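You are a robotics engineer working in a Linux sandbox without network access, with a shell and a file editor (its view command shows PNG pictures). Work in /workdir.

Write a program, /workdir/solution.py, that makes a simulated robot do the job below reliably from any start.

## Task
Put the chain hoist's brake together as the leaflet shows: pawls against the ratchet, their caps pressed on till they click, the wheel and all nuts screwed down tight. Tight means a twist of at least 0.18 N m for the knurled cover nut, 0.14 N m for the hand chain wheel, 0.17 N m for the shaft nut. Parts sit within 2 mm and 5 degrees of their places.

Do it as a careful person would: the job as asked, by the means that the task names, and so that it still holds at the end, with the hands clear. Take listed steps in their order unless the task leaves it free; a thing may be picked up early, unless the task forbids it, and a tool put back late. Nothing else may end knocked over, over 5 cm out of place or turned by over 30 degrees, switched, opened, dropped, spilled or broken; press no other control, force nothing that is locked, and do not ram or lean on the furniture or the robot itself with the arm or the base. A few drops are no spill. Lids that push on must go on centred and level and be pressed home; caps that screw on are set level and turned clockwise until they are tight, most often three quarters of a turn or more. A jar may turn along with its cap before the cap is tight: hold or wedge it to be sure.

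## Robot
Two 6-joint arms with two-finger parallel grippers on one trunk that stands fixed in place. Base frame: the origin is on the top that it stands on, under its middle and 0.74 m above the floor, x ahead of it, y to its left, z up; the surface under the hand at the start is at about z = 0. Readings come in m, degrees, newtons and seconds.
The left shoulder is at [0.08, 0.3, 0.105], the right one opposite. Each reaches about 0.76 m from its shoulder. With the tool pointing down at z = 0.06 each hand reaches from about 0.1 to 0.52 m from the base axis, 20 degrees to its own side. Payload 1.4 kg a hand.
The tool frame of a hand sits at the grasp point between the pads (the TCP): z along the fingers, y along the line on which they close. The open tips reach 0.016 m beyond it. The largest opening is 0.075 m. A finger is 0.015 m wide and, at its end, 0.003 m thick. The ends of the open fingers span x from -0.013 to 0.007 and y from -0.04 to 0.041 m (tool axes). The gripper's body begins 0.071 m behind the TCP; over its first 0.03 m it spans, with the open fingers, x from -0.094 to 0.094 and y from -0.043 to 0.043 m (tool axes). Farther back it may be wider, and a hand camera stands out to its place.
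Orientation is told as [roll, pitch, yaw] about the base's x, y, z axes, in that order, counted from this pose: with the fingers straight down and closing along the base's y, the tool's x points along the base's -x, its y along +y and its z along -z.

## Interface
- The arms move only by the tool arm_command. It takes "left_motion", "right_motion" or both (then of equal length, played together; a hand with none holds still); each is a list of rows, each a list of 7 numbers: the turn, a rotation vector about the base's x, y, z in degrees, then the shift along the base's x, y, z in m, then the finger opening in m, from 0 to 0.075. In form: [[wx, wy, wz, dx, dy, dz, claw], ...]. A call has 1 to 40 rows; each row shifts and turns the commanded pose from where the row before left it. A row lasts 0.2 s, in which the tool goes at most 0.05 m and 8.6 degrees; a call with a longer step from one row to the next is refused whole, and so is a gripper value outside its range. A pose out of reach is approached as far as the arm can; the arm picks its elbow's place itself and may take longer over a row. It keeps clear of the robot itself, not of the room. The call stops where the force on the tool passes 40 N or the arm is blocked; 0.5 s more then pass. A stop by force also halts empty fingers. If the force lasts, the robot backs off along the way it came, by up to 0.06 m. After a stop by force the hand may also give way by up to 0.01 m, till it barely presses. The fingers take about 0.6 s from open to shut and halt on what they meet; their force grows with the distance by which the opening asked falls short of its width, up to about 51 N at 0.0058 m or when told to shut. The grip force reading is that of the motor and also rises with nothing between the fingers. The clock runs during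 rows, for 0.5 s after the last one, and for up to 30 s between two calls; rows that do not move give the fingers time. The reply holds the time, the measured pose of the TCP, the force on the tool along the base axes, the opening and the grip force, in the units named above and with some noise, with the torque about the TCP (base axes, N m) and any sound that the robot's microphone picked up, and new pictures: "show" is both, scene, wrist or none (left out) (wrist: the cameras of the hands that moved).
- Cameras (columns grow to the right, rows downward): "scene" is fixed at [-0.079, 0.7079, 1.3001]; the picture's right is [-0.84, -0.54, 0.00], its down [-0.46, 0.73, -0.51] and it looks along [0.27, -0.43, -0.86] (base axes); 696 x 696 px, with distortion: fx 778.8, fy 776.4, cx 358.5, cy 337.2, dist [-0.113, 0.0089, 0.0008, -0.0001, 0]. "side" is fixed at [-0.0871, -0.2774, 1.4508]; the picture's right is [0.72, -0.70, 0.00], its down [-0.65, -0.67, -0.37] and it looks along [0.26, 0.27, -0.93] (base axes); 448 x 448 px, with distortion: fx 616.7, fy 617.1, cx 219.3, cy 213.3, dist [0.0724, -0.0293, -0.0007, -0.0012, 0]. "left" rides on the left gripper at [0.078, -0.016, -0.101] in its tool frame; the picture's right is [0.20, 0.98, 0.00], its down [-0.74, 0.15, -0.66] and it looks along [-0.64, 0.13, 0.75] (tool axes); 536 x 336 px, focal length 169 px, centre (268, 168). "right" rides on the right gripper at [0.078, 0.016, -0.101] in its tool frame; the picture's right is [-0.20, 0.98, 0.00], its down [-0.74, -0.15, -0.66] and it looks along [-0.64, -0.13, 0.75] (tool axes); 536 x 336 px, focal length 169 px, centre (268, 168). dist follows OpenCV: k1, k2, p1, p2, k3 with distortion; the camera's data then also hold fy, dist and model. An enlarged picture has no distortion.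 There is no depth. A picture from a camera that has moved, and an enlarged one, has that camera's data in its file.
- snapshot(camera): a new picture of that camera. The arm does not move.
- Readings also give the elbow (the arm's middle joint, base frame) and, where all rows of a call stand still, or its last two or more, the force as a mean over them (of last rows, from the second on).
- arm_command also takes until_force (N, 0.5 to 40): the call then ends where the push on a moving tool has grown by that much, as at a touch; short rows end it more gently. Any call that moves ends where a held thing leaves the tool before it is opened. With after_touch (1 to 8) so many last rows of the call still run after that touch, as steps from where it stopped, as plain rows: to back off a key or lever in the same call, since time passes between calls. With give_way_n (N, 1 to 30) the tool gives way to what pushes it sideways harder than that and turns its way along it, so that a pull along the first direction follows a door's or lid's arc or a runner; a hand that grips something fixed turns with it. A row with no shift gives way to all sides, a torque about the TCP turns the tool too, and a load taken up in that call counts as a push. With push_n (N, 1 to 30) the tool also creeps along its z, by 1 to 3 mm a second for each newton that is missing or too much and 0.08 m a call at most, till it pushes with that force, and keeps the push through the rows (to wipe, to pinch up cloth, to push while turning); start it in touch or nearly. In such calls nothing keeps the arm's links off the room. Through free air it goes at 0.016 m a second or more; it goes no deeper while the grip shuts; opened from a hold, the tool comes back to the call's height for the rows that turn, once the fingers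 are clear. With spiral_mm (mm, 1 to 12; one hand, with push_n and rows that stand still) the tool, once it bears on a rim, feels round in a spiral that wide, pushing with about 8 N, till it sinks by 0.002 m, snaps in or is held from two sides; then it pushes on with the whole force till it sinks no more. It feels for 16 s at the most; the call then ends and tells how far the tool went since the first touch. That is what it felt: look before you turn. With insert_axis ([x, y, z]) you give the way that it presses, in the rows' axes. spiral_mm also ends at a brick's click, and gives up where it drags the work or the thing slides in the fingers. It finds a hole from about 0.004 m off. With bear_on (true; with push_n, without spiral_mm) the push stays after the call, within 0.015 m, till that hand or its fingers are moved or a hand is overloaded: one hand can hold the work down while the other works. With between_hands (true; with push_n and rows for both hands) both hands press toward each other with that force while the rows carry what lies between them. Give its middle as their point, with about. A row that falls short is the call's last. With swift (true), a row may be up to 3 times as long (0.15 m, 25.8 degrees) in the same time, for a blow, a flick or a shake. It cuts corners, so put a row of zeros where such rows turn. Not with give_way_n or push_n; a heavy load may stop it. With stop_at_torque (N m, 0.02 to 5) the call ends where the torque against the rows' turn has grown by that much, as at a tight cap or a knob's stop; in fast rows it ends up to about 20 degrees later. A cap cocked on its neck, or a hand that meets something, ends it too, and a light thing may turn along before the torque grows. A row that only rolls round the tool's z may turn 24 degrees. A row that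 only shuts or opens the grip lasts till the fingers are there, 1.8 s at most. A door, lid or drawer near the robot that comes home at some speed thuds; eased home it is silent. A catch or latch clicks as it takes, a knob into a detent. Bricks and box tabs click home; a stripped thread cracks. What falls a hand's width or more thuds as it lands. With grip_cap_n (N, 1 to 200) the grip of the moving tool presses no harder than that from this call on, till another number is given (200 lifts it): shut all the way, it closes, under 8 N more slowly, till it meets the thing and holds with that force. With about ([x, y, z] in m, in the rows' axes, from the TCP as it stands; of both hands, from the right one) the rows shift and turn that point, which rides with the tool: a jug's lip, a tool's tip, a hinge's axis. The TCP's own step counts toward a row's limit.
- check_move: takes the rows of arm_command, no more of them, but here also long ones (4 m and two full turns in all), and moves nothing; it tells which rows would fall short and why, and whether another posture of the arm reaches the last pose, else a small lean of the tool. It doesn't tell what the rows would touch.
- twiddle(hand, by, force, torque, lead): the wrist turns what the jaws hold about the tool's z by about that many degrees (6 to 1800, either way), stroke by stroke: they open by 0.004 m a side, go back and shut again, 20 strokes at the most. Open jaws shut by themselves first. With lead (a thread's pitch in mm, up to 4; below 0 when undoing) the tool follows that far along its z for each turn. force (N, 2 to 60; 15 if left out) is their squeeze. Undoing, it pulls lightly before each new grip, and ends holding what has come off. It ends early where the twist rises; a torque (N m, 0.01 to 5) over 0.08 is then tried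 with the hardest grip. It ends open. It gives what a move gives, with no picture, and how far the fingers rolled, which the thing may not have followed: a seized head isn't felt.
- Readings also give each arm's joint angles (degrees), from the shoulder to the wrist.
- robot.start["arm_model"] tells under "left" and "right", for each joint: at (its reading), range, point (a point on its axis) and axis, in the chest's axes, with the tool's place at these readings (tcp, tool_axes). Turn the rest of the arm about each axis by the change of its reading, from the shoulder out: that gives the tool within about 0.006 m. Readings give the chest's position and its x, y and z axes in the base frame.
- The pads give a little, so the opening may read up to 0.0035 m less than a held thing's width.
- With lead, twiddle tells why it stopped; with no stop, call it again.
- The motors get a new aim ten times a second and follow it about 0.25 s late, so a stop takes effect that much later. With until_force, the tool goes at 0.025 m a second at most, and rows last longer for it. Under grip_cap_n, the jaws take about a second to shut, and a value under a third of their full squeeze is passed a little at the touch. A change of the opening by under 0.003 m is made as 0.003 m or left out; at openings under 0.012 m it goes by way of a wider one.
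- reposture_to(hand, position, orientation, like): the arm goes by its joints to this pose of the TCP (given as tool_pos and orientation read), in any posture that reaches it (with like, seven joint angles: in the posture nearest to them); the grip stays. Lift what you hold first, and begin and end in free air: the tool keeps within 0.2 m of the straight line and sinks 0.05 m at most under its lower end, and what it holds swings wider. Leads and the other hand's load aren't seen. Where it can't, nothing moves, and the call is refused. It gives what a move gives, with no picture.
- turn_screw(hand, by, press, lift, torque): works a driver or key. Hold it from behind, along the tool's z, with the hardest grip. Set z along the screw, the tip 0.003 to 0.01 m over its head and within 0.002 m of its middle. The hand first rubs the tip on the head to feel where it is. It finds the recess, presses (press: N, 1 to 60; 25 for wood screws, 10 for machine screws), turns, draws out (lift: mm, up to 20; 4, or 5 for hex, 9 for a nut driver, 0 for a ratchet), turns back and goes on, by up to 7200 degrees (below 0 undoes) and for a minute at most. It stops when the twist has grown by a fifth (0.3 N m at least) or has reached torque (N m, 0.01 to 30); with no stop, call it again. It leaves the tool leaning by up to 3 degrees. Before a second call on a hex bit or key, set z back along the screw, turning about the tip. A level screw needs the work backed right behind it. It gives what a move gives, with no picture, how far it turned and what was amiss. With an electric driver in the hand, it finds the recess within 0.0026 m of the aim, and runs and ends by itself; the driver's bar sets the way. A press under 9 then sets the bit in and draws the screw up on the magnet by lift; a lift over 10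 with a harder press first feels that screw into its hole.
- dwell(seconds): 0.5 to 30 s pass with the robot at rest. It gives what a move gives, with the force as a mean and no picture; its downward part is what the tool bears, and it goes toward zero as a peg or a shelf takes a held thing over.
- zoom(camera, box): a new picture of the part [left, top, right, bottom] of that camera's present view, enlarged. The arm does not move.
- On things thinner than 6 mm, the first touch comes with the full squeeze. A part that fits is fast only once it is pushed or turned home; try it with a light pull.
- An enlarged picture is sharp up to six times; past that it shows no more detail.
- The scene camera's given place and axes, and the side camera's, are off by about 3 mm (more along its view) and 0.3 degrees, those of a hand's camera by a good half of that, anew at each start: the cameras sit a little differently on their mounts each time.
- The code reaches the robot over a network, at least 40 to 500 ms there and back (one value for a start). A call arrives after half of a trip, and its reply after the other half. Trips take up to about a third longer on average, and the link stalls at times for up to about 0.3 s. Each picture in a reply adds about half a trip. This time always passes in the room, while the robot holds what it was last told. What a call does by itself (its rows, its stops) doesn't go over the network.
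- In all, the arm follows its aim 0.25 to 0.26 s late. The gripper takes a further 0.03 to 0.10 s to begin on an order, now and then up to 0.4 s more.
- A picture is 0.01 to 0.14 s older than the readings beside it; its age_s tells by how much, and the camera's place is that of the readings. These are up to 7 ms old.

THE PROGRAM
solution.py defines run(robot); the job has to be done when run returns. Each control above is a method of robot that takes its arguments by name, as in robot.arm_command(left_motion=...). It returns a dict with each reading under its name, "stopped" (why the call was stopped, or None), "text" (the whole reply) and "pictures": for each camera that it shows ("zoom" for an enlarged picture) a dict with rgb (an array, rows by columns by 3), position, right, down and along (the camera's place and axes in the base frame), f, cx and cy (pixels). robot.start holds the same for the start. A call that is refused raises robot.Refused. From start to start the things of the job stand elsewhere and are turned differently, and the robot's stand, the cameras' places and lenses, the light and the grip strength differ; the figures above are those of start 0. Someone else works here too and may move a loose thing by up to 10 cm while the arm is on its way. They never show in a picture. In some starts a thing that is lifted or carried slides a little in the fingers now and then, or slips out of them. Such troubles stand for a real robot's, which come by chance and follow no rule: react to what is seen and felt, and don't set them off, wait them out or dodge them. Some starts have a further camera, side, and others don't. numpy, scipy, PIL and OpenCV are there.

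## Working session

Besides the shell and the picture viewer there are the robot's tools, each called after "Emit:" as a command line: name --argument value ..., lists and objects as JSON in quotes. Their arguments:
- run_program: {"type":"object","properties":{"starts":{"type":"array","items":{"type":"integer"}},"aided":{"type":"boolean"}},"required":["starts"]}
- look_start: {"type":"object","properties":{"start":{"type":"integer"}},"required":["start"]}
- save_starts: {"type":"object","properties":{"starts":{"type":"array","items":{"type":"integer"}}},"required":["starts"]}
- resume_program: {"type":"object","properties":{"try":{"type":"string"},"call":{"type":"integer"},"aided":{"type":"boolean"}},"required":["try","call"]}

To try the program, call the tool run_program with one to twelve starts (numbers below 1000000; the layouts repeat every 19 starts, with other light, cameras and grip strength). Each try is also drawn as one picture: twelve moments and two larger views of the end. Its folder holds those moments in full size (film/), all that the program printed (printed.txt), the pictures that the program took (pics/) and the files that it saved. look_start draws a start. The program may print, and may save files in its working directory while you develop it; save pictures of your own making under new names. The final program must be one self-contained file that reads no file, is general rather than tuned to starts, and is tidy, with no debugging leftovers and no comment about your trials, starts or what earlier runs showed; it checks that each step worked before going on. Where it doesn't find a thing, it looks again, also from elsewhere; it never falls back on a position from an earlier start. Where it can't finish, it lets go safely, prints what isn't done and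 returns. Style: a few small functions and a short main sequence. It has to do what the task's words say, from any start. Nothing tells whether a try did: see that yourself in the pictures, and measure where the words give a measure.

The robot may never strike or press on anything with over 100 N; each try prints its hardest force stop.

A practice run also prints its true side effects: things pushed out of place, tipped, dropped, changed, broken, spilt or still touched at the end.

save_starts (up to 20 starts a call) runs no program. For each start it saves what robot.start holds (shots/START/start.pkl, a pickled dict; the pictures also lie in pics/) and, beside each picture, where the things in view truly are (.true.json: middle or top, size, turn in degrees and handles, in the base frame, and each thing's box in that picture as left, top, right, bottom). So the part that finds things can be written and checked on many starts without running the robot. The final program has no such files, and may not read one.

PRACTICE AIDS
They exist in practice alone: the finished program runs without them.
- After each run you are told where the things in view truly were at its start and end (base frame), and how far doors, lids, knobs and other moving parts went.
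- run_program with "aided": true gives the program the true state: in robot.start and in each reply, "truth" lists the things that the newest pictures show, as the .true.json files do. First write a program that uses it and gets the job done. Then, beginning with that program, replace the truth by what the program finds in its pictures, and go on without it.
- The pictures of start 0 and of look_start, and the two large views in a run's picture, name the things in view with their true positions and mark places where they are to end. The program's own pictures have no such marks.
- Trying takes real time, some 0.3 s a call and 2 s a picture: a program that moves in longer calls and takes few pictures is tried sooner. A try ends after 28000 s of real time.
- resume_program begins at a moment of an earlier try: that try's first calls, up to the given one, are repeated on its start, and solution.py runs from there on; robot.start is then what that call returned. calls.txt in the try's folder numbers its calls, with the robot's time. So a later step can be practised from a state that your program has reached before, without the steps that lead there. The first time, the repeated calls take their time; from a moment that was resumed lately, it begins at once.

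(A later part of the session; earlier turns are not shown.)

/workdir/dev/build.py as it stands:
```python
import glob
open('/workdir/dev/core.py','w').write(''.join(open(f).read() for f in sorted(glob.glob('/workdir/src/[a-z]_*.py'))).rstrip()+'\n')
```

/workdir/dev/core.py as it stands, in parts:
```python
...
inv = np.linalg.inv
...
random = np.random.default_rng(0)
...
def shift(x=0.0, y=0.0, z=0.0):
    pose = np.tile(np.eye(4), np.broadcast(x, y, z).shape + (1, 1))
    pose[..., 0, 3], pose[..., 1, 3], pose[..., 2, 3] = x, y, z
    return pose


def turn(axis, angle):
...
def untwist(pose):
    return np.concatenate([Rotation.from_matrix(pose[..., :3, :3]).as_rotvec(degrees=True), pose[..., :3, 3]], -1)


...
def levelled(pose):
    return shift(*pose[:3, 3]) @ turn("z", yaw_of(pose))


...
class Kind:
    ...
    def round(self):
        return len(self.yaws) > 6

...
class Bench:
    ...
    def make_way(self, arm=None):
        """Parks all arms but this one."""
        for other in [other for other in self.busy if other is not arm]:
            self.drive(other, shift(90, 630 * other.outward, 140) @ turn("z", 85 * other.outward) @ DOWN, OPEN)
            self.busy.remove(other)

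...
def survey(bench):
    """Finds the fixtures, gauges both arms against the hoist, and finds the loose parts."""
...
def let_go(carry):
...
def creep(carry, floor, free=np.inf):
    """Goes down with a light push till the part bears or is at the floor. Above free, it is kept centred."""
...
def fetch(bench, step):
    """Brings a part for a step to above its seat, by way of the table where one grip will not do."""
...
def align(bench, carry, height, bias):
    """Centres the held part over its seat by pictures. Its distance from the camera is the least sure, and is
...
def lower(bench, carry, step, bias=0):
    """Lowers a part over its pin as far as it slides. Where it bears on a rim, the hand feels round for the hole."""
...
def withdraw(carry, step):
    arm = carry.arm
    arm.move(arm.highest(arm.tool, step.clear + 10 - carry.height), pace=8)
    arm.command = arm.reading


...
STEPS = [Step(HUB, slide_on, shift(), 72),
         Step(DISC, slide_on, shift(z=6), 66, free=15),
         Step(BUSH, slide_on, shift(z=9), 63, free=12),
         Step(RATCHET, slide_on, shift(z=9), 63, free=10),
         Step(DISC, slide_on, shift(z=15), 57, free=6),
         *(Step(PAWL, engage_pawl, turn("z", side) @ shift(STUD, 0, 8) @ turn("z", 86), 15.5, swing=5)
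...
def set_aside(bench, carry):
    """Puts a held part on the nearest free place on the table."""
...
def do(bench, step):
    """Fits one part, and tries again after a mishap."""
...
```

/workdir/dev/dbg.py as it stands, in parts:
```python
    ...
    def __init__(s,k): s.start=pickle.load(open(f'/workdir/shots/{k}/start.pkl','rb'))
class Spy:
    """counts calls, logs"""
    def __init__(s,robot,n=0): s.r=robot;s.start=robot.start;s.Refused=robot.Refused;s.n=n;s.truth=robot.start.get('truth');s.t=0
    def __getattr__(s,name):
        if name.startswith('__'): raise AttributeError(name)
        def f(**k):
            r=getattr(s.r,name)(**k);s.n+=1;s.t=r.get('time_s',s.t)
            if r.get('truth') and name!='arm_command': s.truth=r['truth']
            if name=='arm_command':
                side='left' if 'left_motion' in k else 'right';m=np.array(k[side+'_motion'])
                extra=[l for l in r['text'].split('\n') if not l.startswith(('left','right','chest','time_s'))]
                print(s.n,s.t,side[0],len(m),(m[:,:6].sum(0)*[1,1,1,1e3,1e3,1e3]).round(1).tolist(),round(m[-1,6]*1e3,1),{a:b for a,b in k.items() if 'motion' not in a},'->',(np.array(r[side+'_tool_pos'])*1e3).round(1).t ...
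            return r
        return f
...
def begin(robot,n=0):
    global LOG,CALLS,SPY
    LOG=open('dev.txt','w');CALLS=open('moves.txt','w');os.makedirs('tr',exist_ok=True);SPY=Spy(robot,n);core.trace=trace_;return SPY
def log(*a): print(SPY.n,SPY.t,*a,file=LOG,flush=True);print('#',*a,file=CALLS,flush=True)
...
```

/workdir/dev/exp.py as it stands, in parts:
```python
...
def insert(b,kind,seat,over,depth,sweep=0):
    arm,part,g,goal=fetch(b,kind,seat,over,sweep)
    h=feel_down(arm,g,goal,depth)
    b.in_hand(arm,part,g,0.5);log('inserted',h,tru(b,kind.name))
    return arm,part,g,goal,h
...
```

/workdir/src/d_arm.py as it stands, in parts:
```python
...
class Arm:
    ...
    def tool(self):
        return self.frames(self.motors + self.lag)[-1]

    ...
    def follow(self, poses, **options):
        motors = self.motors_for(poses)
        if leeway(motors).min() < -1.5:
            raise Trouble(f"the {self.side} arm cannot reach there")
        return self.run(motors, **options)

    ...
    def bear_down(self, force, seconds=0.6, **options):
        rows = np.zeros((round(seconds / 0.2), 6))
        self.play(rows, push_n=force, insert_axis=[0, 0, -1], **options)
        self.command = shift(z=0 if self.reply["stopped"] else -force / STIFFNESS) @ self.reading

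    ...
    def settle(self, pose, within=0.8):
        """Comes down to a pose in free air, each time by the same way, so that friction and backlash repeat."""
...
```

View /workdir/start0/pics/000_scene.png

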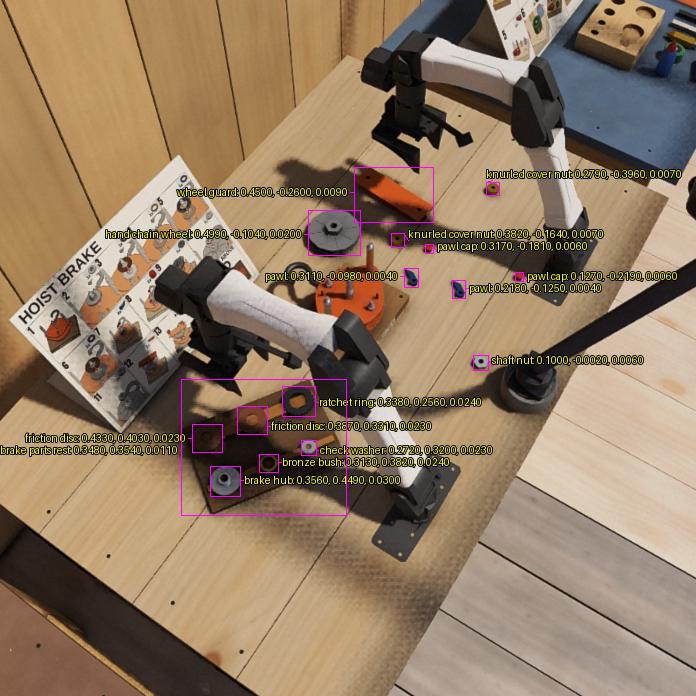

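```bash
cd /workdir; ls runs/031_start0 | head -30; grep -n "TROUBLE\|DONE\|FETCH\|pressed\|SEAT\|spiral" runs/031_start0/dev.txt | cut -c1-230 | head -80
```

```text
calls.txt
ck_0.pkl
ck_1.pkl
ck_2.pkl
ck_3.pkl
ck_4.pkl
ck_5.pkl
ck_6.pkl
ck_7.pkl
ck_SURVEYED.pkl
dev.txt
film
film.png
moves.txt
pics
printed.txt
solution.py
tr
44:32 50.3 FETCH brake hub left 1.6 tilt 25
79:87 131.1 spiral [ 0.67  0.71  0.98 -0.04 -0.01 -1.79] left w 20.9 None
83:92 134.4 SEAT 0.76 [ 0.03  0.23  2.95 -0.01  0.31  0.22]
84:93 134.4 DONE brake hub [([0.36, 0.05, 0.094], 164.0, 0, [0.085, 0.103])]
85:94 134.4 FETCH friction disc left 1.8 tilt 25
107:135 195.6 spiral [ 1.01  1.05 -0.7  -1.35 -0.91  2.05] left w 49.9 None
128:162 220.0 SEAT 0.85 [ 0.13  0.17  0.36  0.28 -0.06  0.06]
129:163 220.0 DONE friction disc [([0.36, 0.05, 0.093], 170.0, 0, [0.091, 0.094])]
130:164 220.0 FETCH bronze bush left 2.4 tilt 25
154:206 264.0 SEAT 0.62 [ 0.   -0.16 -0.2  -0.13 -0.18  0.68]
155:207 264.0 DONE bronze bush [([0.36, 0.049, 0.097], -179.0, 0, [0.094, 0.1])]
156:208 264.0 FETCH ratchet ring left 1.7 tilt 25
178:244 317.0 spiral [ 1.5   1.42 -0.    0.03  1.13 -1.55] left w 56.5 None
182:249 320.0 SEAT 0.66 [-0.09  0.13  0.93  0.4   0.73  0.18]
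183:250 320.0 DONE ratchet ring [([0.36, 0.049, 0.097], -179.0, 0, [0.094, 0.1])]
184:251 320.0 FETCH friction disc left 2.3 tilt 25
206:295 364.9 SEAT 0.84 [-0.06  0.01 -2.15  0.04  0.5   0.62]
207:296 364.9 DONE friction disc [([0.361, 0.049, 0.093], 171.0, 0, [0.091, 0.094]), ([0.36, 0.049, 0.102], -174.0, 0, [0.1, 0.103])]
208:298 371.6 FETCH pawl right 5.8 tilt 30
223:335 432.6 spiral [-1.07 -3.05  0.28 -0.37  0.93 -3.16] right w 15.4 None
228:342 438.1 SEAT 0.76 [-3.84  5.79 -1.71  0.02 -0.08  0.07]
229:343 438.1 TROUBLE the pawl does not sit right pawl [([0.218, -0.125, 0.004], -79.0, 0, [0.0, 0.008]), ([0.399, 0.058, 0.097], 84.0, 7, [0.09, 0.103])]
246:375 471.7 SEAT 0.67 [-2.88  5.61  4.96 -0.28 -0.51  1.17]
247:376 471.7 DONE pawl [([0.399, 0.057, 0.097], 91.0, 6, [0.09, 0.103])]
248:377 471.7 FETCH pawl left 2.5 tilt 25
252:393 489.9 TROUBLE the pawl is not in the hand pawl [([0.213, -0.116, 0.004], -95.0, 0, [0.0, 0.008]), ([0.399, 0.057, 0.097], 91.0, 6, [0.09, 0.103])]
264:414 506.5 FETCH pawl left 2.4 tilt 20
278:443 546.8 spiral [-0.22 -0.86  0.42  0.32  0.85 -0.03] left w 16.5 stopped in row 3 (left hand): it sank and bears again, or is held from
283:452 554.0 SEAT 0.78 [-3.18  5.64  6.31 -0.13  0.21  0.21]
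284:453 554.0 DONE pawl [([0.322, 0.043, 0.097], -88.0, 7, [0.09, 0.103]), ([0.399, 0.057, 0.097], 91.0, 6, [0.09, 0.103])]
285:455 560.5 FETCH pawl cap right 2.5 tilt 25
297:488 611.6 spiral [-0.35 -1.51  0.62  2.12 -0.99 -2.22] right w 13.9 None
298:502 627.8 pressed [-0.69 -0.54 -2.16] heard: snap [-7.0, -6.2, 32.0] right w 0.0 None
302:505 629.2 SEAT 0.78 [-0.14  0.43 -0.19  0.02  0.1   0.38]
303:506 629.2 DONE pawl cap [([0.407, 0.05, 0.107], -61.0, 0, [0.102, 0.113]), ([0.322, 0.043, 0.097], -88.0, 7, [0.09, 0.103]), ([0.398, 0.057, 0.097], 90.0, 2, [0.092, 0.102])]
304:510 636.8 FETCH pawl cap left 5.2 tilt 35
318:558 700.0 pressed [-29.23 -34.01 -19.66]  [-4.6, 4.0, 8.2] left w 0.0 stopped in row 4 (left hand): the force on the tool passed its limit a
319:571 719.6 pressed [-28.67 -34.67 -20.08]  [-6.4, 5.9, 11.8] left w 0.0 stopped in row 5 (left hand): the force on the tool passed its limit a
320:584 739.2 pressed [-29.97 -33.14 -19.04]  [-6.4, 6.2, 16.5] left w 0.0 None
321:586 740.4 TROUBLE the pawl cap does not click pawl cap [([0.407, 0.05, 0.107], -61.0, 0, [0.102, 0.113]), ([0.313, 0.05, 0.109], -148.0, 2, [0.103, 0.115])]
540:882 932.7 TROUBLE there is no way to grip the pawl cap pawl cap [([0.407, 0.05, 0.107], -61.0, 0, [0.102, 0.113]), ([0.313, 0.05, 0.109], -148.0, 2, [0.103, 0.115])]
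651:1030 1029.6 TROUBLE there is no way to grip the pawl cap pawl cap [([0.407, 0.05, 0.107], -61.0, 0, [0.102, 0.113]), ([0.313, 0.05, 0.109], -148.0, 2, [0.103, 0.115])]
757:1173 1124.3 TROUBLE there is no way to grip the pawl cap pawl cap [([0.407, 0.05, 0.107], -61.0, 0, [0.102, 0.113]), ([0.313, 0.05, 0.109], -148.0, 2, [0.103, 0.115])]
868:1321 1220.3 TROUBLE there is no way to grip the pawl cap pawl cap [([0.407, 0.05, 0.107], -61.0, 0, [0.102, 0.113]), ([0.313, 0.05, 0.109], -148.0, 2, [0.103, 0.115])]
977:1467 1317.7 TROUBLE there is no way to grip the pawl cap pawl cap [([0.407, 0.05, 0.107], -61.0, 0, [0.102, 0.113]), ([0.313, 0.05, 0.109], -148.0, 2, [0.103, 0.115])]
1081:1608 1413.2 TROUBLE there is no way to grip the pawl cap pawl cap [([0.407, 0.05, 0.107], -61.0, 0, [0.102, 0.113]), ([0.313, 0.05, 0.109], -148.0, 2, [0.103, 0.115])]
1189:1754 1518.4 FETCH pawl cap left 1.9 tilt 30
1191:1757 1523.3 TROUBLE the pawl cap is not where it was pawl cap [([0.407, 0.05, 0.107], -61.0, 0, [0.102, 0.113]), ([0.313, 0.05, 0.109], -148.0, 2, [0.103, 0.115])]
```

```bash
cd /workdir; python3 dev/build.py; grep -n "TROUBLE" runs/031_start3/moves.txt | cut -c1-140 | head -3; n=$(grep -n "TROUBLE" runs/031_start3/moves.txt | head -1 | cut -d: -f1); sed -n "$((n-26)),$((n+6))p" runs/031_start3/moves.txt | sed 's/M \[[^]]*\]//' | cut -c1-175
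```

```text
441:# TROUBLE the pawl does not sit right pawl [([0.348, 0.106, 0.097], 96.0, 7, [0.09, 0.103]), ([0.082, -0.034, 0.004], -80.0, 0, [0.0, 0.
598:# TROUBLE the pawl cap does not click pawl cap [([0.029, -0.094, 0.006], 60.0, 0, [0.0, 0.012]), ([-0.057, -0.148, 0.007], 9.0, 86, [-0.
686:# TROUBLE the pawl cap is not where it was pawl cap [([0.357, 0.1, 0.107], -159.0, 0, [0.102, 0.113]), ([-0.057, -0.148, 0.007], 9.0, 86
# exact left 0.53 [ 0.02 -0.01  0.    0.03  0.02 -0.02] [311.09  99.74 120.11]
# aligned [ 0.26  0.01 -0.28  0.12 -0.52 18.55] left w 16.3 None
287 373.7 l 2 [-0.0, -0.0, 0.0, -0.0, -0.0, -3.4] 0.0 {} -> [355.2, 102.3, 125.5] F [2.4, -0.6, 1.7]  w 16.3 57.3 
# creep [-0.15  0.63 14.45] [2.4, -0.6, 1.7]
288 374.9 l 3 [-0.0, -0.0, 0.0, -0.0, -0.0, -4.1] 0.0 {} -> [355.7, 102.2, 122.4] F [2.6, -0.7, 1.7]  w 16.3 57.1 
# creep [-0.38  0.18 11.44] [2.6, -0.7, 1.7]
289 376.0 l 2 [-0.0, -0.0, 0.0, -0.0, -0.0, -3.0] 0.0 {} -> [355.7, 102.3, 119.0] F [2.1, -1.0, 1.4]  w 16.3 56.9 
# creep [-0.33  0.23  8.53] [2.1, -1.0, 1.4]
290 377.1 l 2 [-0.0, -0.0, 0.0, -0.0, -0.0, -2.9] 0.0 {} -> [355.3, 102.3, 116.2] F [2.4, -1.1, 1.7]  w 16.3 57.2 
# creep [-0.16  0.48  5.36] [2.4, -1.1, 1.7]
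291 378.1 l 2 [-0.0, -0.0, 0.0, -0.0, -0.0, -3.2] 0.0 {} -> [355.6, 102.9, 112.7] F [2.8, -1.4, 0.5]  w 16.3 57.6 
# creep [-0.11  0.53  1.91] [2.8, -1.4, 0.5]
292 379.1 l 2 [-0.0, -0.0, 0.0, -0.0, -0.0, -3.5] 0.0 {} -> [355.4, 102.6, 111.0] F [3.0, -1.5, 5.2]  w 16.3 57.3 
# creep [ 0.07  0.37 -0.05] [3.0, -1.5, 5.2]
293 380.2 l 1 [-0.0, -0.0, 0.0, -0.0, -0.0, -0.4] 0.0 {} -> [355.5, 102.8, 110.8] F [2.0, -1.8, 6.7]  w 16.3 57.0 
# creep [ 0.08  0.38 -0.24] [2.0, -1.8, 6.7]
294 381.0 l 1 [-0.1, -0.1, -0.0, -0.8, 0.0, 0.7] 0.0 {} -> [355.3, 102.3, 110.9] F [-0.8, 1.4, 3.3]  w 16.3 57.0 
295 382.3 l 3 [-0.0, -0.1, 5.2, -0.2, -0.2, 0.0] 0.0 {} -> [355.1, 102.7, 111.1] F [3.0, -0.4, 4.5]  w 16.3 56.1 
# swung [-0.22  0.16  5.01  0.5   0.27  0.07]
296 383.1 l 1 [-0.1, -0.3, 0.0, 0.1, 0.5, 1.3] 0.0 {} -> [355.1, 102.6, 111.2] F [1.0, 0.2, 0.8]  w 16.3 56.9 
297 384.2 l 1 [0.0, 0.0, 0.0, 0.0, 0.0, 0.0] 23.6 {} -> [356.9, 102.3, 111.7] F [0.1, 0.0, 0.7]  w 23.3 0.0 
298 385.5 l 3 [-0.1, -0.4, 0.0, 1.7, -0.6, 40.4] 23.6 {} -> [358.1, 102.1, 152.0] F [-2.7, 2.6, -3.1]  w 23.3 0.0 
# gauge left 0.46 [ 0.09 -0.21 -0.03 -0.43 -0.05 -0.18] [311.01  99.93 119.82]
# exact left 0.56 [ 0.02 -0.01 -0.01  0.03  0.03 -0.04] [311.04  99.95 119.78]
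# sight left 0.72 [-3.75  5.19  5.5  -0.67 -0.52  1.44] [358.97  99.32  94.44]
# SEAT 0.72 [-3.98  5.02 10.49 -0.63 -0.58  1.44]
# TROUBLE the pawl does not sit right pawl [([0.348, 0.106, 0.097], 96.0, 7, [0.09, 0.103]), ([0.082, -0.034, 0.004], -80.0, 0, [0.0, 0.008])]
304 387.9 l 1 [-0.1, -0.1, -0.0, 0.6, -0.7, 0.7] 23.6 {} -> [358.8, 101.2, 152.9] F [-2.7, 2.2, -2.0]  w 23.3 0.0 
305 388.7 l 1 [0.0, 0.0, 0.0, 0.0, 0.0, 0.0] 23.6 {} -> [358.8, 101.2, 152.9] F [-2.5, 1.4, -2.0]  w 23.3 0.1 
306 390.0 l 3 [-0.1, -0.2, -0.0, 1.2, -0.5, 41.0] 23.6 {} -> [359.8, 100.3, 193.1] F [-4.7, 2.9, -3.9]  w 23.3 0.1 
307 391.1 l 2 [0.5, 0.9, -5.0, -3.0, 1.5, -37.3] 47.6 {} -> [356.6, 103.8, 155.2] F [0.0, -0.3, 0.6]  w 47.3 0.1 
# gauge left 0.47 [-0.04 -0.07  0.02  0.09 -0.02  0.21] [311.52  99.96 120.21]
# exact left 0.56 [ 0.02 -0.02  0.01  0.04  0.02 -0.02] [311.56  99.98 120.19]
```

```bash
cd /workdir/dev; export OMP_NUM_THREADS=1; (python3 t27.py 0 1 2 3 4 5 6 7 8 9 > /tmp/o1.txt & python3 t27.py 10 11 12 13 14 15 16 17 18 > /tmp/o2.txt; wait); cat /tmp/o1.txt /tmp/o2.txt
```

```text
0 pawl:7.0/r35 cap:5.1/l35/g1 wheel:R7.4/r25 nut:6.5/r45
1 pawl:R4.8/r20 wheel:6.0/l45 wheel guard:NONE[ 570. -104.] nut:5.6/l40 nut:6.5/l40
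2 pawl:R5.8/r20 wheel:6.0/l45 wheel guard:NONE[582. -61.] nut:5.7/l40 nut:6.0/l40
3 pawl:R5.5/r20 pawl:5.7/r40 cap:4.4/l25/g3 wheel:6.2/l40 nut:5.3/l40 nut:5.9/l40
4 pawl:5.4/r25 wheel:6.0/r45 nut:6.9/r30/g3 nut:5.7/r40 nut:6.1/r40
5 pawl:R5.4/r25 wheel:R7.3/r25 nut:5.0/l40 nut:7.0/r45
6 pawl:5.6/r35 wheel:R6.6/r25 nut:5.3/l40 nut:6.1/r45
7 pawl:5.2/r25 wheel:6.0/r45 shaft nut:NONE[ 154. -302.] guard:6.3/r40 nut:5.7/r40 nut:5.6/r40
8 wheel:5.7/r45 nut:5.7/r40 nut:5.0/r35
9 pawl:R5.0/r20 wheel:6.1/l45 nut:6.1/l40 nut:7.5/l45
10 pawl:R6.2/l15 wheel:5.7/l45 guard:5.1/r35 nut:5.7/l40
11 pawl:R5.4/r20 wheel:5.9/l45 nut:6.2/l45 nut:6.3/r45
12 pawl:R5.6/r20 cap:7.8/l45/g4 wheel:5.8/l45 nut:5.4/l40 nut:6.2/r45
13 pawl:R7.1/l20 pawl:5.8/l30/g1 wheel:5.4/r45 nut:5.2/l40
14 pawl:5.3/r25 pawl:4.9/l35/g10 wheel:6.1/r45 nut:5.6/r40 nut:6.8/r40
15 pawl:R5.3/r20 wheel:5.4/l45 nut:6.6/r45
16 pawl:5.6/r35 wheel:R6.6/r25 nut:5.1/l40 nut:5.9/r45
17 pawl:6.2/r35 cap:5.7/l35/g-8 wheel:6.7/l45 nut:6.0/r45
18 pawl:5.1/l20 pawl:NONE[109. 197.] cap:5.2/l20/g-5 wheel:6.0/l45 nut:6.1/l40
```

```bash
cd /workdir; n=$(grep -n "FETCH pawl cap" runs/031_start3/moves.txt | head -1 | cut -d: -f1); sed -n "$((n)),$((n+42))p" runs/031_start3/moves.txt | sed 's/M \[[^]]*\]//' | grep -v "^# \(gauge\|exact\)" | cut -c1-185
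```

```text
# FETCH pawl cap left 3.9 tilt 25
393 488.6 l 37 [3.2, -28.6, -152.5, -101.2, -803.7, -67.7] 44.9 {} -> [-8.6, -177.4, 81.4] F [1.6, 7.6, -2.3]  w 45.0 0.1 
# sight left 0.71 [ 0.11  0.07 -0.04  4.18 -1.87 -1.18] [  -3.99 -183.93   -1.18]
395 490.5 l 1 [-0.1, 0.1, 0.2, 2.8, -1.9, -31.7] 26.9 {} -> [-5.6, -178.7, 49.7] F [-1.3, -2.3, 1.5]  w 27.0 0.0 
396 491.3 l 1 [-0.3, 0.4, -0.4, 2.6, -0.6, 3.9] 26.9 {} -> [-3.2, -179.0, 50.7] F [-1.2, -4.8, 0.3]  w 27.0 0.0 
397 492.8 l 4 [0.3, -0.4, 0.4, -2.7, 0.5, -11.9] 26.9 {} -> [-6.9, -179.7, 41.5] F [0.0, 2.4, 1.2]  w 27.0 0.0 
# sight left 0.77 [ 0.11  0.04 -0.02 -1.85 -1.08 -0.39] [  -6.18 -184.72   -0.39]
399 494.1 l 1 [-0.2, 0.4, -0.5, 0.7, -1.1, 11.4] 26.9 {} -> [-6.1, -181.2, 49.6] F [-0.7, -2.2, -1.5]  w 27.0 0.0 
400 495.5 l 4 [0.3, -0.4, 0.4, -2.7, 0.5, -11.9] 26.9 {} -> [-8.8, -180.4, 41.3] F [0.6, -0.1, 1.2]  w 27.0 0.0 
401 497.0 l 4 [0.1, -0.0, -0.0, -0.4, 0.1, -14.3] 26.9 {} -> [-9.0, -179.9, 26.2] F [-0.3, -2.0, 1.4]  w 27.0 0.1 
402 498.1 l 1 [0.0, 0.0, 0.0, 0.0, 0.0, 0.0] 0.0 {} -> [-8.8, -180.2, 25.8] F [0.0, -1.5, 2.0]  w 13.4 57.2 
# grip left w 13.4 None
403 499.3 l 3 [0.0, -0.0, 0.0, 0.5, 0.3, 30.0] 0.0 {} -> [-7.9, -180.1, 53.0] F [0.7, 3.4, -2.3]  w 13.4 56.6 
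# held left 0.75 [ 0.69  0.73  0.    0.18 -0.03  0.01] [  -6.18 -184.17   25.55]
405 501.0 l 17 [2.4, 2.7, 40.9, 362.2, 282.6, 80.5] 0.0 {} -> [35.4, -171.3, 43.4] F [-0.3, -3.9, 1.2]  w 13.4 57.5 
406 509.6 l 40 [0.0, -0.0, 0.0, 1.1, 0.6, 71.0] 0.0 {} -> [36.4, -171.6, 116.8] F [0.3, 5.0, -1.8]  w 13.4 57.5 
407 511.7 l 7 [-0.0, -0.0, 0.0, 0.2, 0.1, 12.4] 0.0 {} -> [36.0, -171.6, 130.2] F [0.7, 0.7, 0.0]  w 13.4 57.1 
# creep [-424.24   -3.79    3.6 ] [0.7, 0.7, 0.0]
408 512.5 l 1 [-0.4, 0.1, 0.1, -0.2, -1.0, 3.6] 0.0 {} -> [35.9, -172.0, 133.1] F [0.7, 7.7, -3.5]  w 13.4 56.8 
409 514.3 l 1 [0.0, 0.0, 0.0, 0.0, 0.0, 0.0] 20.9 {} -> [36.5, -172.0, 133.9] F [-0.3, -0.3, 0.3]  w 20.5 0.0 heard: thud
410 515.6 l 3 [-0.1, 0.0, 0.0, 0.5, -0.2, 43.3] 20.9 {} -> [35.9, -172.6, 177.0] F [0.3, 7.4, -4.3]  w 20.5 0.1 
411 516.7 l 1 [0.0, 0.0, 0.0, 0.0, 0.0, 0.0] 0.0 {} -> [35.3, -172.8, 177.7] F [0.5, 4.4, -2.1]  w 0.0 43.6 
412 524.5 l 36 [0.3, -4.6, 33.7, 322.2, 273.6, -32.1] 0.0 {} -> [356.3, 101.5, 144.1] F [3.2, -3.1, 1.8]  w 0.0 43.8 
413 525.7 l 2 [-0.0, -0.6, 0.4, -1.2, -1.2, -5.0] 0.0 {} -> [355.1, 100.0, 139.3] F [4.8, -0.9, 1.9]  w 0.0 44.2 
414 526.5 l 1 [0.1, 0.4, -0.7, 3.6, 2.0, 1.4] 0.0 {} -> [359.6, 101.6, 140.9] F [-0.8, -0.2, 0.4]  w 0.0 43.6 
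415 527.6 l 2 [-0.0, -1.0, 0.7, -1.9, -1.9, -3.2] 0.0 {} -> [356.4, 99.8, 137.2] F [3.3, -2.2, 1.8]  w 0.0 43.8 
416 528.5 l 1 [0.0, 1.3, -0.9, 3.1, 2.8, 1.2] 0.0 {} -> [361.3, 102.3, 138.7] F [-3.1, 1.9, -2.8]  w 0.0 44.1 
417 529.3 l 1 [-0.0, -1.4, 0.9, -2.6, -2.7, -1.4] 0.0 {} -> [357.4, 99.8, 136.6] F [3.4, -1.5, 0.9]  w 0.0 43.9 
418 530.5 l 3 [-0.0, 0.0, -0.1, 0.0, 0.1, -4.9] 0.0 {} -> [357.8, 99.6, 132.7] F [3.2, -1.3, 1.3]  w 0.0 43.4 
419 534.2 l 15 [0.0, 0.0, 0.0, 0.0, 0.0, 0.0] 0.0 {'push_n': 30, 'insert_axis': [0, 0, -1]} -> [355.6, 101.5, 117.7] F [-7.9, 4.7, 32.6]  w 0.0 43.5 
420 536.0 l 6 [-0.0, -0.0, -0.0, -0.0, -0.0, -3.0] 0.0 {} -> [355.5, 101.5, 117.2] F [-9.0, 5.4, 37.2]  w 0.0 44.2 
# pressed [-0.61  2.01 -1.44] heard: thud [-9.0, 5.4, 37.2] left w 0.0 None
421 537.5 l 4 [0.0, -0.1, 0.1, 0.5, 0.5, 52.4] 0.0 {} -> [359.0, 99.4, 154.7] F [-3.8, 2.4, -3.0]  w 0.0 43.7 
422 538.4 l 1 [0.0, 0.0, 0.0, 0.0, 0.0, 0.0] 0.0 {} -> [359.0, 99.4, 154.8] F [-2.8, 1.7, -1.8]  w 0.0 44.2 
423 539.4 l 2 [0.3, 1.1, -0.5, 0.2, 2.4, -13.1] 0.0 {} -> [358.8, 103.5, 142.4] F [0.7, -0.4, 1.6]  w 0.0 44.0 
424 540.4 l 2 [-0.0, -0.6, 0.4, -1.2, -1.2, -5.0] 0.0 {} -> [357.0, 101.6, 136.0] F [3.0, -3.0, 1.0]  w 0.0 43.1 
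425 541.3 l 1 [-0.1, 0.6, -0.5, 2.2, 0.8, 3.7] 0.0 {} -> [360.2, 102.0, 140.3] F [-2.5, 1.2, -2.4]  w 0.0 43.7 
426 542.4 l 2 [-0.0, -1.0, 0.7, -1.9, -1.9, -3.2] 0.0 {} -> [357.5, 100.7, 136.8] F [3.4, -1.1, 1.8]  w 0.0 43.7 
427 543.6 l 3 [0.1, -0.1, -0.0, -0.0, -0.4, -5.1] 0.0 {} -> [357.7, 99.9, 132.4] F [1.3, 0.0, 1.8]  w 0.0 43.5 
428 549.2 l 25 [0.0, 0.0, 0.0, 0.0, 0.0, 0.0] 0.0 {'push_n': 30, 'insert_axis': [0, 0, -1]} -> [355.4, 101.3, 117.8] F [-9.6, 6.6, 28.7]  w 0.0 43.5 
429 551.1 l 6 [-0.0, -0.0, -0.0, -0.0, -0.0, -3.0] 0.0 {} -> [355.3, 101.4, 117.4] F [-8.1, 5.7, 36.4]  w 0.0 43.3 
# pressed [-0.48  2.17 -1.26] heard: thud [-8.1, 5.7, 36.4] left w 0.0 None
430 552.5 l 4 [-0.1, -0.1, 0.1, 0.7, 0.9, 52.5] 0.0 {} -> [359.4, 100.8, 155.5] F [-3.0, 2.0, -2.4]  w 0.0 44.0 
```

```bash
cd /workdir; for s in 2 5 8 13 16 1; do echo "== $s"; awk '/FETCH hand chain/{f=1} f&&/(DONE|stroke)/{exit} f' runs/031_start$s/dev.txt | grep -v "gauge\|exact\|sight\|found" | cut -d' ' -f3- | cut -c1-130 | head -32; done
```

```text
== 2
FETCH hand chain wheel left 4.3 tilt 40
grip left w 29.7 None
held left 0.69 [ 0.01 -0.05 -0.   -0.11  0.14 -0.11] [354.05 -57.78  19.74]
held left 0.69 [-0.01 -0.01 -0.05 -0.05 -0.01  0.02] [359.46 150.11 163.33]
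aligned [ 0.15  0.11 -0.04 -0.08  0.34 56.15] left w 29.7 None
creep [ 0.01  0.05 51.95] [2.3, -3.2, -0.5]
creep [ 0.2  -0.23 48.27] [1.3, -1.5, -0.8]
creep [ 0.14 -1.   45.32] [2.8, -3.5, -0.3]
creep [ 0.22 -0.84 42.47] [2.2, -1.6, -2.4]
creep [ 0.32 -0.28 39.74] [2.8, -2.2, 0.0]
creep [ 1.24 -0.18 39.15] [0.5, -3.3, 5.1]
spiral [-2.88 -2.62  0.45  1.99 -1.8  38.7 ] left w 29.7 None
held left 0.68 [ 0.41  0.67  0.33 -0.38  0.29  0.11] [354.28 149.16 161.43]
aligned [ 0.03  0.16 -0.21 -1.35 -0.05 56.46] left w 29.7 None
creep [-1.3   0.04 54.02] [0.9, -1.5, -0.1]
creep [-1.51  0.15 52.11] [2.5, -1.9, -1.0]
creep [-1.45  0.22 48.95] [2.2, -2.9, -1.2]
creep [-1.54 -0.33 45.05] [2.6, -3.4, -0.7]
creep [-1.37  0.3  41.41] [3.0, -1.8, -0.3]
creep [-1.27  0.19 39.68] [1.4, -2.6, 1.4]
creep [ 0.12  0.55 39.33] [0.4, -2.9, 6.0]
spiral [-2.87 -5.05  0.52  1.2  -1.79  8.76] left w 30.1 None
== 5
FETCH hand chain wheel left 4.2 tilt 40
grip left w 30.0 None
held left 0.66 [-0.06 -0.1   0.18 -0.51 -0.28 -0.35] [ 355.5  -149.13   17.9 ]
held left 0.65 [ 0.04  0.07 -0.11 -0.1   0.   -0.04] [361.24  47.42 161.43]
aligned [-0.02  0.06  0.23  0.51  0.26 56.24] left w 30.0 None
creep [ 0.6   0.43 52.05] [-0.7, 1.3, -4.6]
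creep [ 0.58  0.2  48.78] [3.1, -5.8, 0.5]
creep [ 0.5  -0.14 45.34] [3.1, -3.8, -1.2]
creep [ 0.62  0.08 41.45] [2.3, -4.0, 0.1]
creep [ 0.66 -0.08 37.46] [3.2, -5.0, -0.6]
creep [ 0.38 -0.09 33.96] [3.1, -4.4, -1.0]
creep [ 0.51  0.26 30.57] [2.2, -4.7, -1.2]
creep [ 0.51  0.13 27.54] [2.6, -3.9, -1.3]
creep [ 0.55  0.02 24.16] [2.3, -3.7, -1.2]
creep [ 0.6   0.03 20.74] [4.6, -6.0, -1.1]
creep [ 0.46 -0.34 18.37] [3.4, -6.7, 1.0]
creep [ 1.17 -0.52 17.86] [1.6, -6.3, 5.2]
spiral [-8.53 -0.99 -0.37  1.28 -2.4  14.62] left w 30.0 None
TROUBLE the hand chain wheel came out of the hand hand chain wheel [([0.36, 0.05, 0.135], -64.0, 0, [0.116, 0.155])]
TROUBLE there is no way to grip the hand chain wheel hand chain wheel [([0.36, 0.05, 0.135], -64.0, 0, [0.116, 0.155])]
TROUBLE there is no way to grip the hand chain wheel hand chain wheel [([0.36, 0.05, 0.135], -64.0, 0, [0.116, 0.155])]
TROUBLE there is no way to grip the hand chain wheel hand chain wheel [([0.36, 0.05, 0.135], -64.0, 0, [0.116, 0.155])]
TROUBLE there is no way to grip the hand chain wheel hand chain wheel [([0.36, 0.05, 0.135], -64.0, 0, [0.116, 0.155])]
TROUBLE there is no way to grip the hand chain wheel hand chain wheel [([0.36, 0.05, 0.135], -64.0, 0, [0.116, 0.155])]
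TROUBLE there is no way to grip the hand chain wheel hand chain wheel [([0.36, 0.05, 0.135], -64.0, 0, [0.116, 0.155])]
TROUBLE there is no way to grip the hand chain wheel hand chain wheel [([0.36, 0.05, 0.135], -64.0, 0, [0.116, 0.155])]
== 8
FETCH hand chain wheel right 4.5 tilt 40
grip right w 29.8 None
held right 0.68 [ 0.1   0.07 -0.05 -0.25  0.28 -0.31] [ 419.97 -266.14   21.52]
held right 0.66 [ 0.03 -0.06  0.22  0.06  0.03 -0.  ] [360.32 -99.38 162.71]
aligned [ 0.01  0.01 -0.01 -0.75 -0.27 56.41] right w 29.8 None
creep [-0.59 -0.29 53.01] [2.8, 0.5, -0.2]
creep [-0.43  0.18 49.88] [4.0, 0.1, -0.7]
creep [-0.12 -0.76 47.49] [3.2, 1.1, -1.3]
creep [-0.    0.26 44.59] [3.6, 1.1, -1.7]
creep [-0.08 -0.1  41.7 ] [2.9, 1.0, -2.2]
creep [-0.13 -0.3  39.53] [3.4, 1.4, 1.2]
creep [-0.13 -0.36 39.18] [3.1, 0.1, 4.5]
spiral [-2.45 -1.24 -0.09  3.15 -1.11 38.58] right w 29.8 None
held right 0.66 [ 0.09  0.12  0.18 -0.05  0.08  0.04] [ 356.74 -101.48  160.23]
aligned [ 0.32 -0.23  0.1  -0.19  0.84 56.51] right w 29.8 None
creep [-0.43  0.43 54.11] [4.2, 1.1, -1.3]
creep [-0.11  0.98 50.99] [3.8, 0.4, -0.3]
creep [ 0.22  1.05 47.28] [4.8, 0.5, 0.4]
creep [ 0.02  0.83 44.61] [3.8, 0.6, -1.6]
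creep [ 0.02  0.97 41.79] [2.6, -0.2, -1.9]
creep [-0.13  0.87 38.3 ] [4.2, 0.5, -1.2]
creep [ 0.37  0.41 36.53] [3.2, 0.1, -2.2]
creep [ 0.39  0.73 33.39] [5.2, 1.1, -0.2]
creep [ 0.21  0.82 30.8 ] [3.5, 0.8, -2.3]
creep [ 0.16  0.7  29.49] [2.9, 0.2, -1.1]
creep [ 0.1   0.43 27.2 ] [1.1, -0.4, -2.1]
creep [ 0.09  0.54 25.13] [2.8, 0.3, -2.2]
creep [ 0.1   0.74 21.91] [4.3, 0.9, -1.8]
creep [ 0.11  1.01 18.25] [2.7, -0.1, -1.2]
creep [ 0.01  0.85 14.56] [4.4, 0.5, -2.3]
creep [-0.08  0.63 12.33] [5.2, 1.3, 2.0]
creep [-0.25  0.68 12.23] [5.3, 0.4, 1.1]
== 13
FETCH hand chain wheel right 4.2 tilt 35
grip right w 29.6 None
held right 0.44 [ 2.05 -0.13  0.5   0.04 -0.71  0.23] [ 297.39 -183.57   23.34]
held right 0.69 [-1.93  0.28 -0.38  0.06  0.46 -0.09] [307.97  -3.22 161.99]
aligned [ 0.05  0.09  0.2   0.48  0.61 56.13] right w 29.6 None
creep [-0.96  0.   51.88] [3.4, 3.0, -0.1]
creep [-0.91 -0.   47.97] [4.1, 2.7, -1.2]
creep [-0.96 -0.05 43.96] [4.5, 3.2, -0.1]
creep [-1.06 -0.12 39.92] [4.5, 2.4, 0.4]
creep [-0.68  0.03 38.99] [3.1, 1.9, 5.5]
spiral [ 1.7  -0.45 -0.02 -1.45  2.93 37.62] right w 29.6 None
held right 0.7 [-1.7  -0.02  0.15  0.07 -1.26  0.26] [308.37  -4.83 161.64]
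aligned [ 0.13 -0.2   0.19  0.37  0.05 55.22] right w 29.6 None
creep [ 0.47  0.28 51.58] [3.8, 1.6, -0.3]
creep [-0.24  0.2  48.7 ] [3.7, 3.0, -0.8]
creep [-0.41  0.56 45.46] [3.4, 2.1, -0.2]
creep [-0.8   0.39 42.25] [5.2, 2.8, -0.6]
creep [-0.61  0.43 40.03] [4.0, 2.7, 1.0]
creep [-0.65  0.41 39.45] [2.9, 1.5, 4.9]
spiral [ 3.12 -0.98  0.66 -0.33  0.46 38.89] right w 29.6 None
held right 0.7 [ 0.18  0.03  0.19 -0.    0.11  0.  ] [307.63 -12.07 162.95]
aligned [-0.12  0.23 -0.21 -0.11  0.07 55.19] right w 29.6 None
creep [ 0.71  0.35 51.88] [5.9, 2.6, -0.3]
creep [-0.11 -0.01 48.79] [4.8, 3.1, -0.7]
creep [ 0.38  0.16 45.72] [4.5, 1.6, -1.2]
creep [ 0.41  0.54 42.76] [6.1, 3.4, -1.4]
creep [ 0.17  0.43 40.1 ] [4.4, 2.2, 0.2]
creep [ 0.41  0.52 39.44] [2.5, 0.4, 3.2]
spiral [ 1.22 -1.31 -0.27 -0.18  2.86 38.04] right w 29.6 None
held right 0.7 [-0.22  0.04  0.14 -0.04 -0.15  0.01] [305.58  -3.81 161.12]
aligned [ 0.05  0.05  0.05  0.1  -0.19 55.94] right w 29.6 None
creep [ 0.42 -0.09 52.83] [5.3, 1.7, -0.7]
== 16
FETCH hand chain wheel left 5.2 tilt 40
grip left w 30.0 None
held left 0.67 [-0.06  0.09  0.13 -0.37 -0.1  -0.16] [ 304.53 -144.71   18.12]
held left 0.69 [ 0.04  0.06 -0.07 -0.13  0.08  0.02] [370.03  50.93 159.71]
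aligned [-0.24  0.23 -0.4  -0.14  0.07 56.21] left w 30.0 None
creep [-0.27  0.2  53.9 ] [1.8, -2.6, -1.2]
creep [-0.26  0.15 50.61] [2.4, -3.7, -1.2]
creep [-0.21  0.13 47.23] [2.1, -3.7, -0.8]
creep [-0.17  0.01 43.86] [2.4, -3.8, 0.0]
creep [-0.11  0.13 40.4 ] [3.0, -3.2, -0.6]
creep [-0.05  0.12 36.29] [2.8, -4.4, -1.6]
creep [-0.    0.03 32.54] [2.4, -4.9, -0.1]
creep [ 0.11  0.43 28.63] [2.1, -4.5, -0.5]
creep [ 0.06  0.71 24.84] [2.1, -4.9, -1.7]
creep [ 0.08  0.12 21.29] [2.8, -4.5, -1.4]
creep [ 0.39  0.55 17.98] [2.4, -4.4, -1.0]
creep [ 0.37  0.   14.27] [0.9, -3.5, -1.9]
creep [ 0.36  0.36 11.93] [4.2, -4.2, 2.6]
creep [ 0.39  0.28 11.75] [3.4, -4.9, 3.5]
== 1
```

```bash
cd /workdir; sed -n '404,407p' runs/031_start3/calls.txt | cut -c1-400; grep -h "fall short\|fell short\|short" runs/031_start*/calls.txt | cut -c1-200 | head -5; ls runs/032_start0; head -c 900 runs/032_start0/printed.txt
```

```text
404 499.5 s zoom
405 501.0 s arm_command
406 509.6 s arm_command
407 511.7 s arm_command
calls.txt
dev.txt
film
film.png
moves.txt
pics
printed.txt
solution.py
tr
Traceback (most recent call last):
  File "solution.py", line 6, in run
    b.travel(arm,tp((280,100*arm.outward,120),-45*arm.outward,25),40)
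    ~~~~~~~~^^^^^^^^^^^^^^^^^^^^^^^^^^^^^^^^^^^^^^^^^^^^^^^^^^^^^^^^^
  File "/workdir/dev/core.py", line 1058, in travel
    self.drive(arm, tool, opening)
    ~~~~~~~~~~^^^^^^^^^^^^^^^^^^^^
  File "/workdir/dev/core.py", line 1068, in drive
    raise Trouble(f"the {arm.side} arm was stopped on its way: {arm.reply['stopped']}")
core.Trouble: the left arm was stopped on its way: stopped in row 7 (left hand): the force on the tool passed its limit at 62 N (the readings are from after the stop); the commanded pose is now the measured one
```

```bash
cd /workdir; python3 - <<'E'
import re
s=open('dev/dbg.py').read()
s=s.replace("""if not l.startswith(('left','right','chest','time_s'))]""","""if not l.startswith(STD)]""")
s=s.replace("class Spy:","STD=('chest','time_s')+tuple(f'{a}_{b}' for a in ('left','right') for b in ('tool_pos','orientation','contact_force','torque','width','finger_force','joint','elbow'))\ndef start_no(): return int(os.getcwd().split('start')[-1].split('_')[0])\nclass Spy:")
open('dev/dbg.py','w').write(s)
E
cat > solution.py <<'E'
import sys; sys.path.insert(0,'/workdir/dev')
from dbg import *
import dbg, core
def wobble(carry, lean, push):
    arm=carry.arm
    pivot=shift(z=-push)@levelled(carry.pose)@shift(z=14)
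    hold=inv(levelled(carry.pose)@shift(z=14))@arm.tool
    t=np.linspace(0,1,41)[1:]
    amp=lean*np.minimum(np.minimum(t/0.5,1),(1-t)/0.1)
    az=900*t+random.uniform(0,360)
    arm.follow(pivot@turn('z',az)@turn('x',amp)@turn('z',-az)@hold,swing=1.5)
def wheel(b):
    st=STEPS[9];c=fetch(b,st);arm=c.arm
    for k in range(8):
        align(b,c,st.clear+3,0)
        a=random.uniform(0,6.28);o=1.3*np.array([np.cos(a),np.sin(a),0])
        g=c.goal;c.goal=shift(*o)@g;arm.settle(c.tool(st.clear+3),0.7);c.goal=g
        h=creep(c,30);log('T',k,'stuck',untwist(inv(c.goal)@c.pose))
        for j in range(3):
            if h<36: break
            wobble(c,(4.5,3)[k%2],1.5);log('T   wobbled',untwist(inv(c.goal)@c.pose),arm.reply[arm.side+'_contact_force'])
            h=creep(c,30)
        log('T   ->',j,round(h,1))
        if k==7:
            h=creep(c,12);log('T   end',round(h,1))
        withdraw(c,st)
    set_aside(b,c)
def press_in_grip(bench,carry,step):
    arm=carry.arm;arm.heard=''
    lower(bench,carry,step)
    log('T lowered',untwist(inv(carry.goal)@carry.pose),arm.heard)
    for sec in (2,4):
        if arm.clicked: break
        arm.bear_down(30,sec);log('T pressed',untwist(inv(carry.goal)@carry.pose),arm.heard,arm.reply[arm.side+'_contact_force'],arm.width)
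    let_go(carry)
def run(robot):
    b=Bench(begin(robot));survey(b)
    if start_no()<19: wheel(b)
    else:
        for st in STEPS[7:9]: st.skill=press_in_grip
        for st in STEPS[5:9]: do(b,st)
    b.make_way()
E
```

```text
(no output)
```

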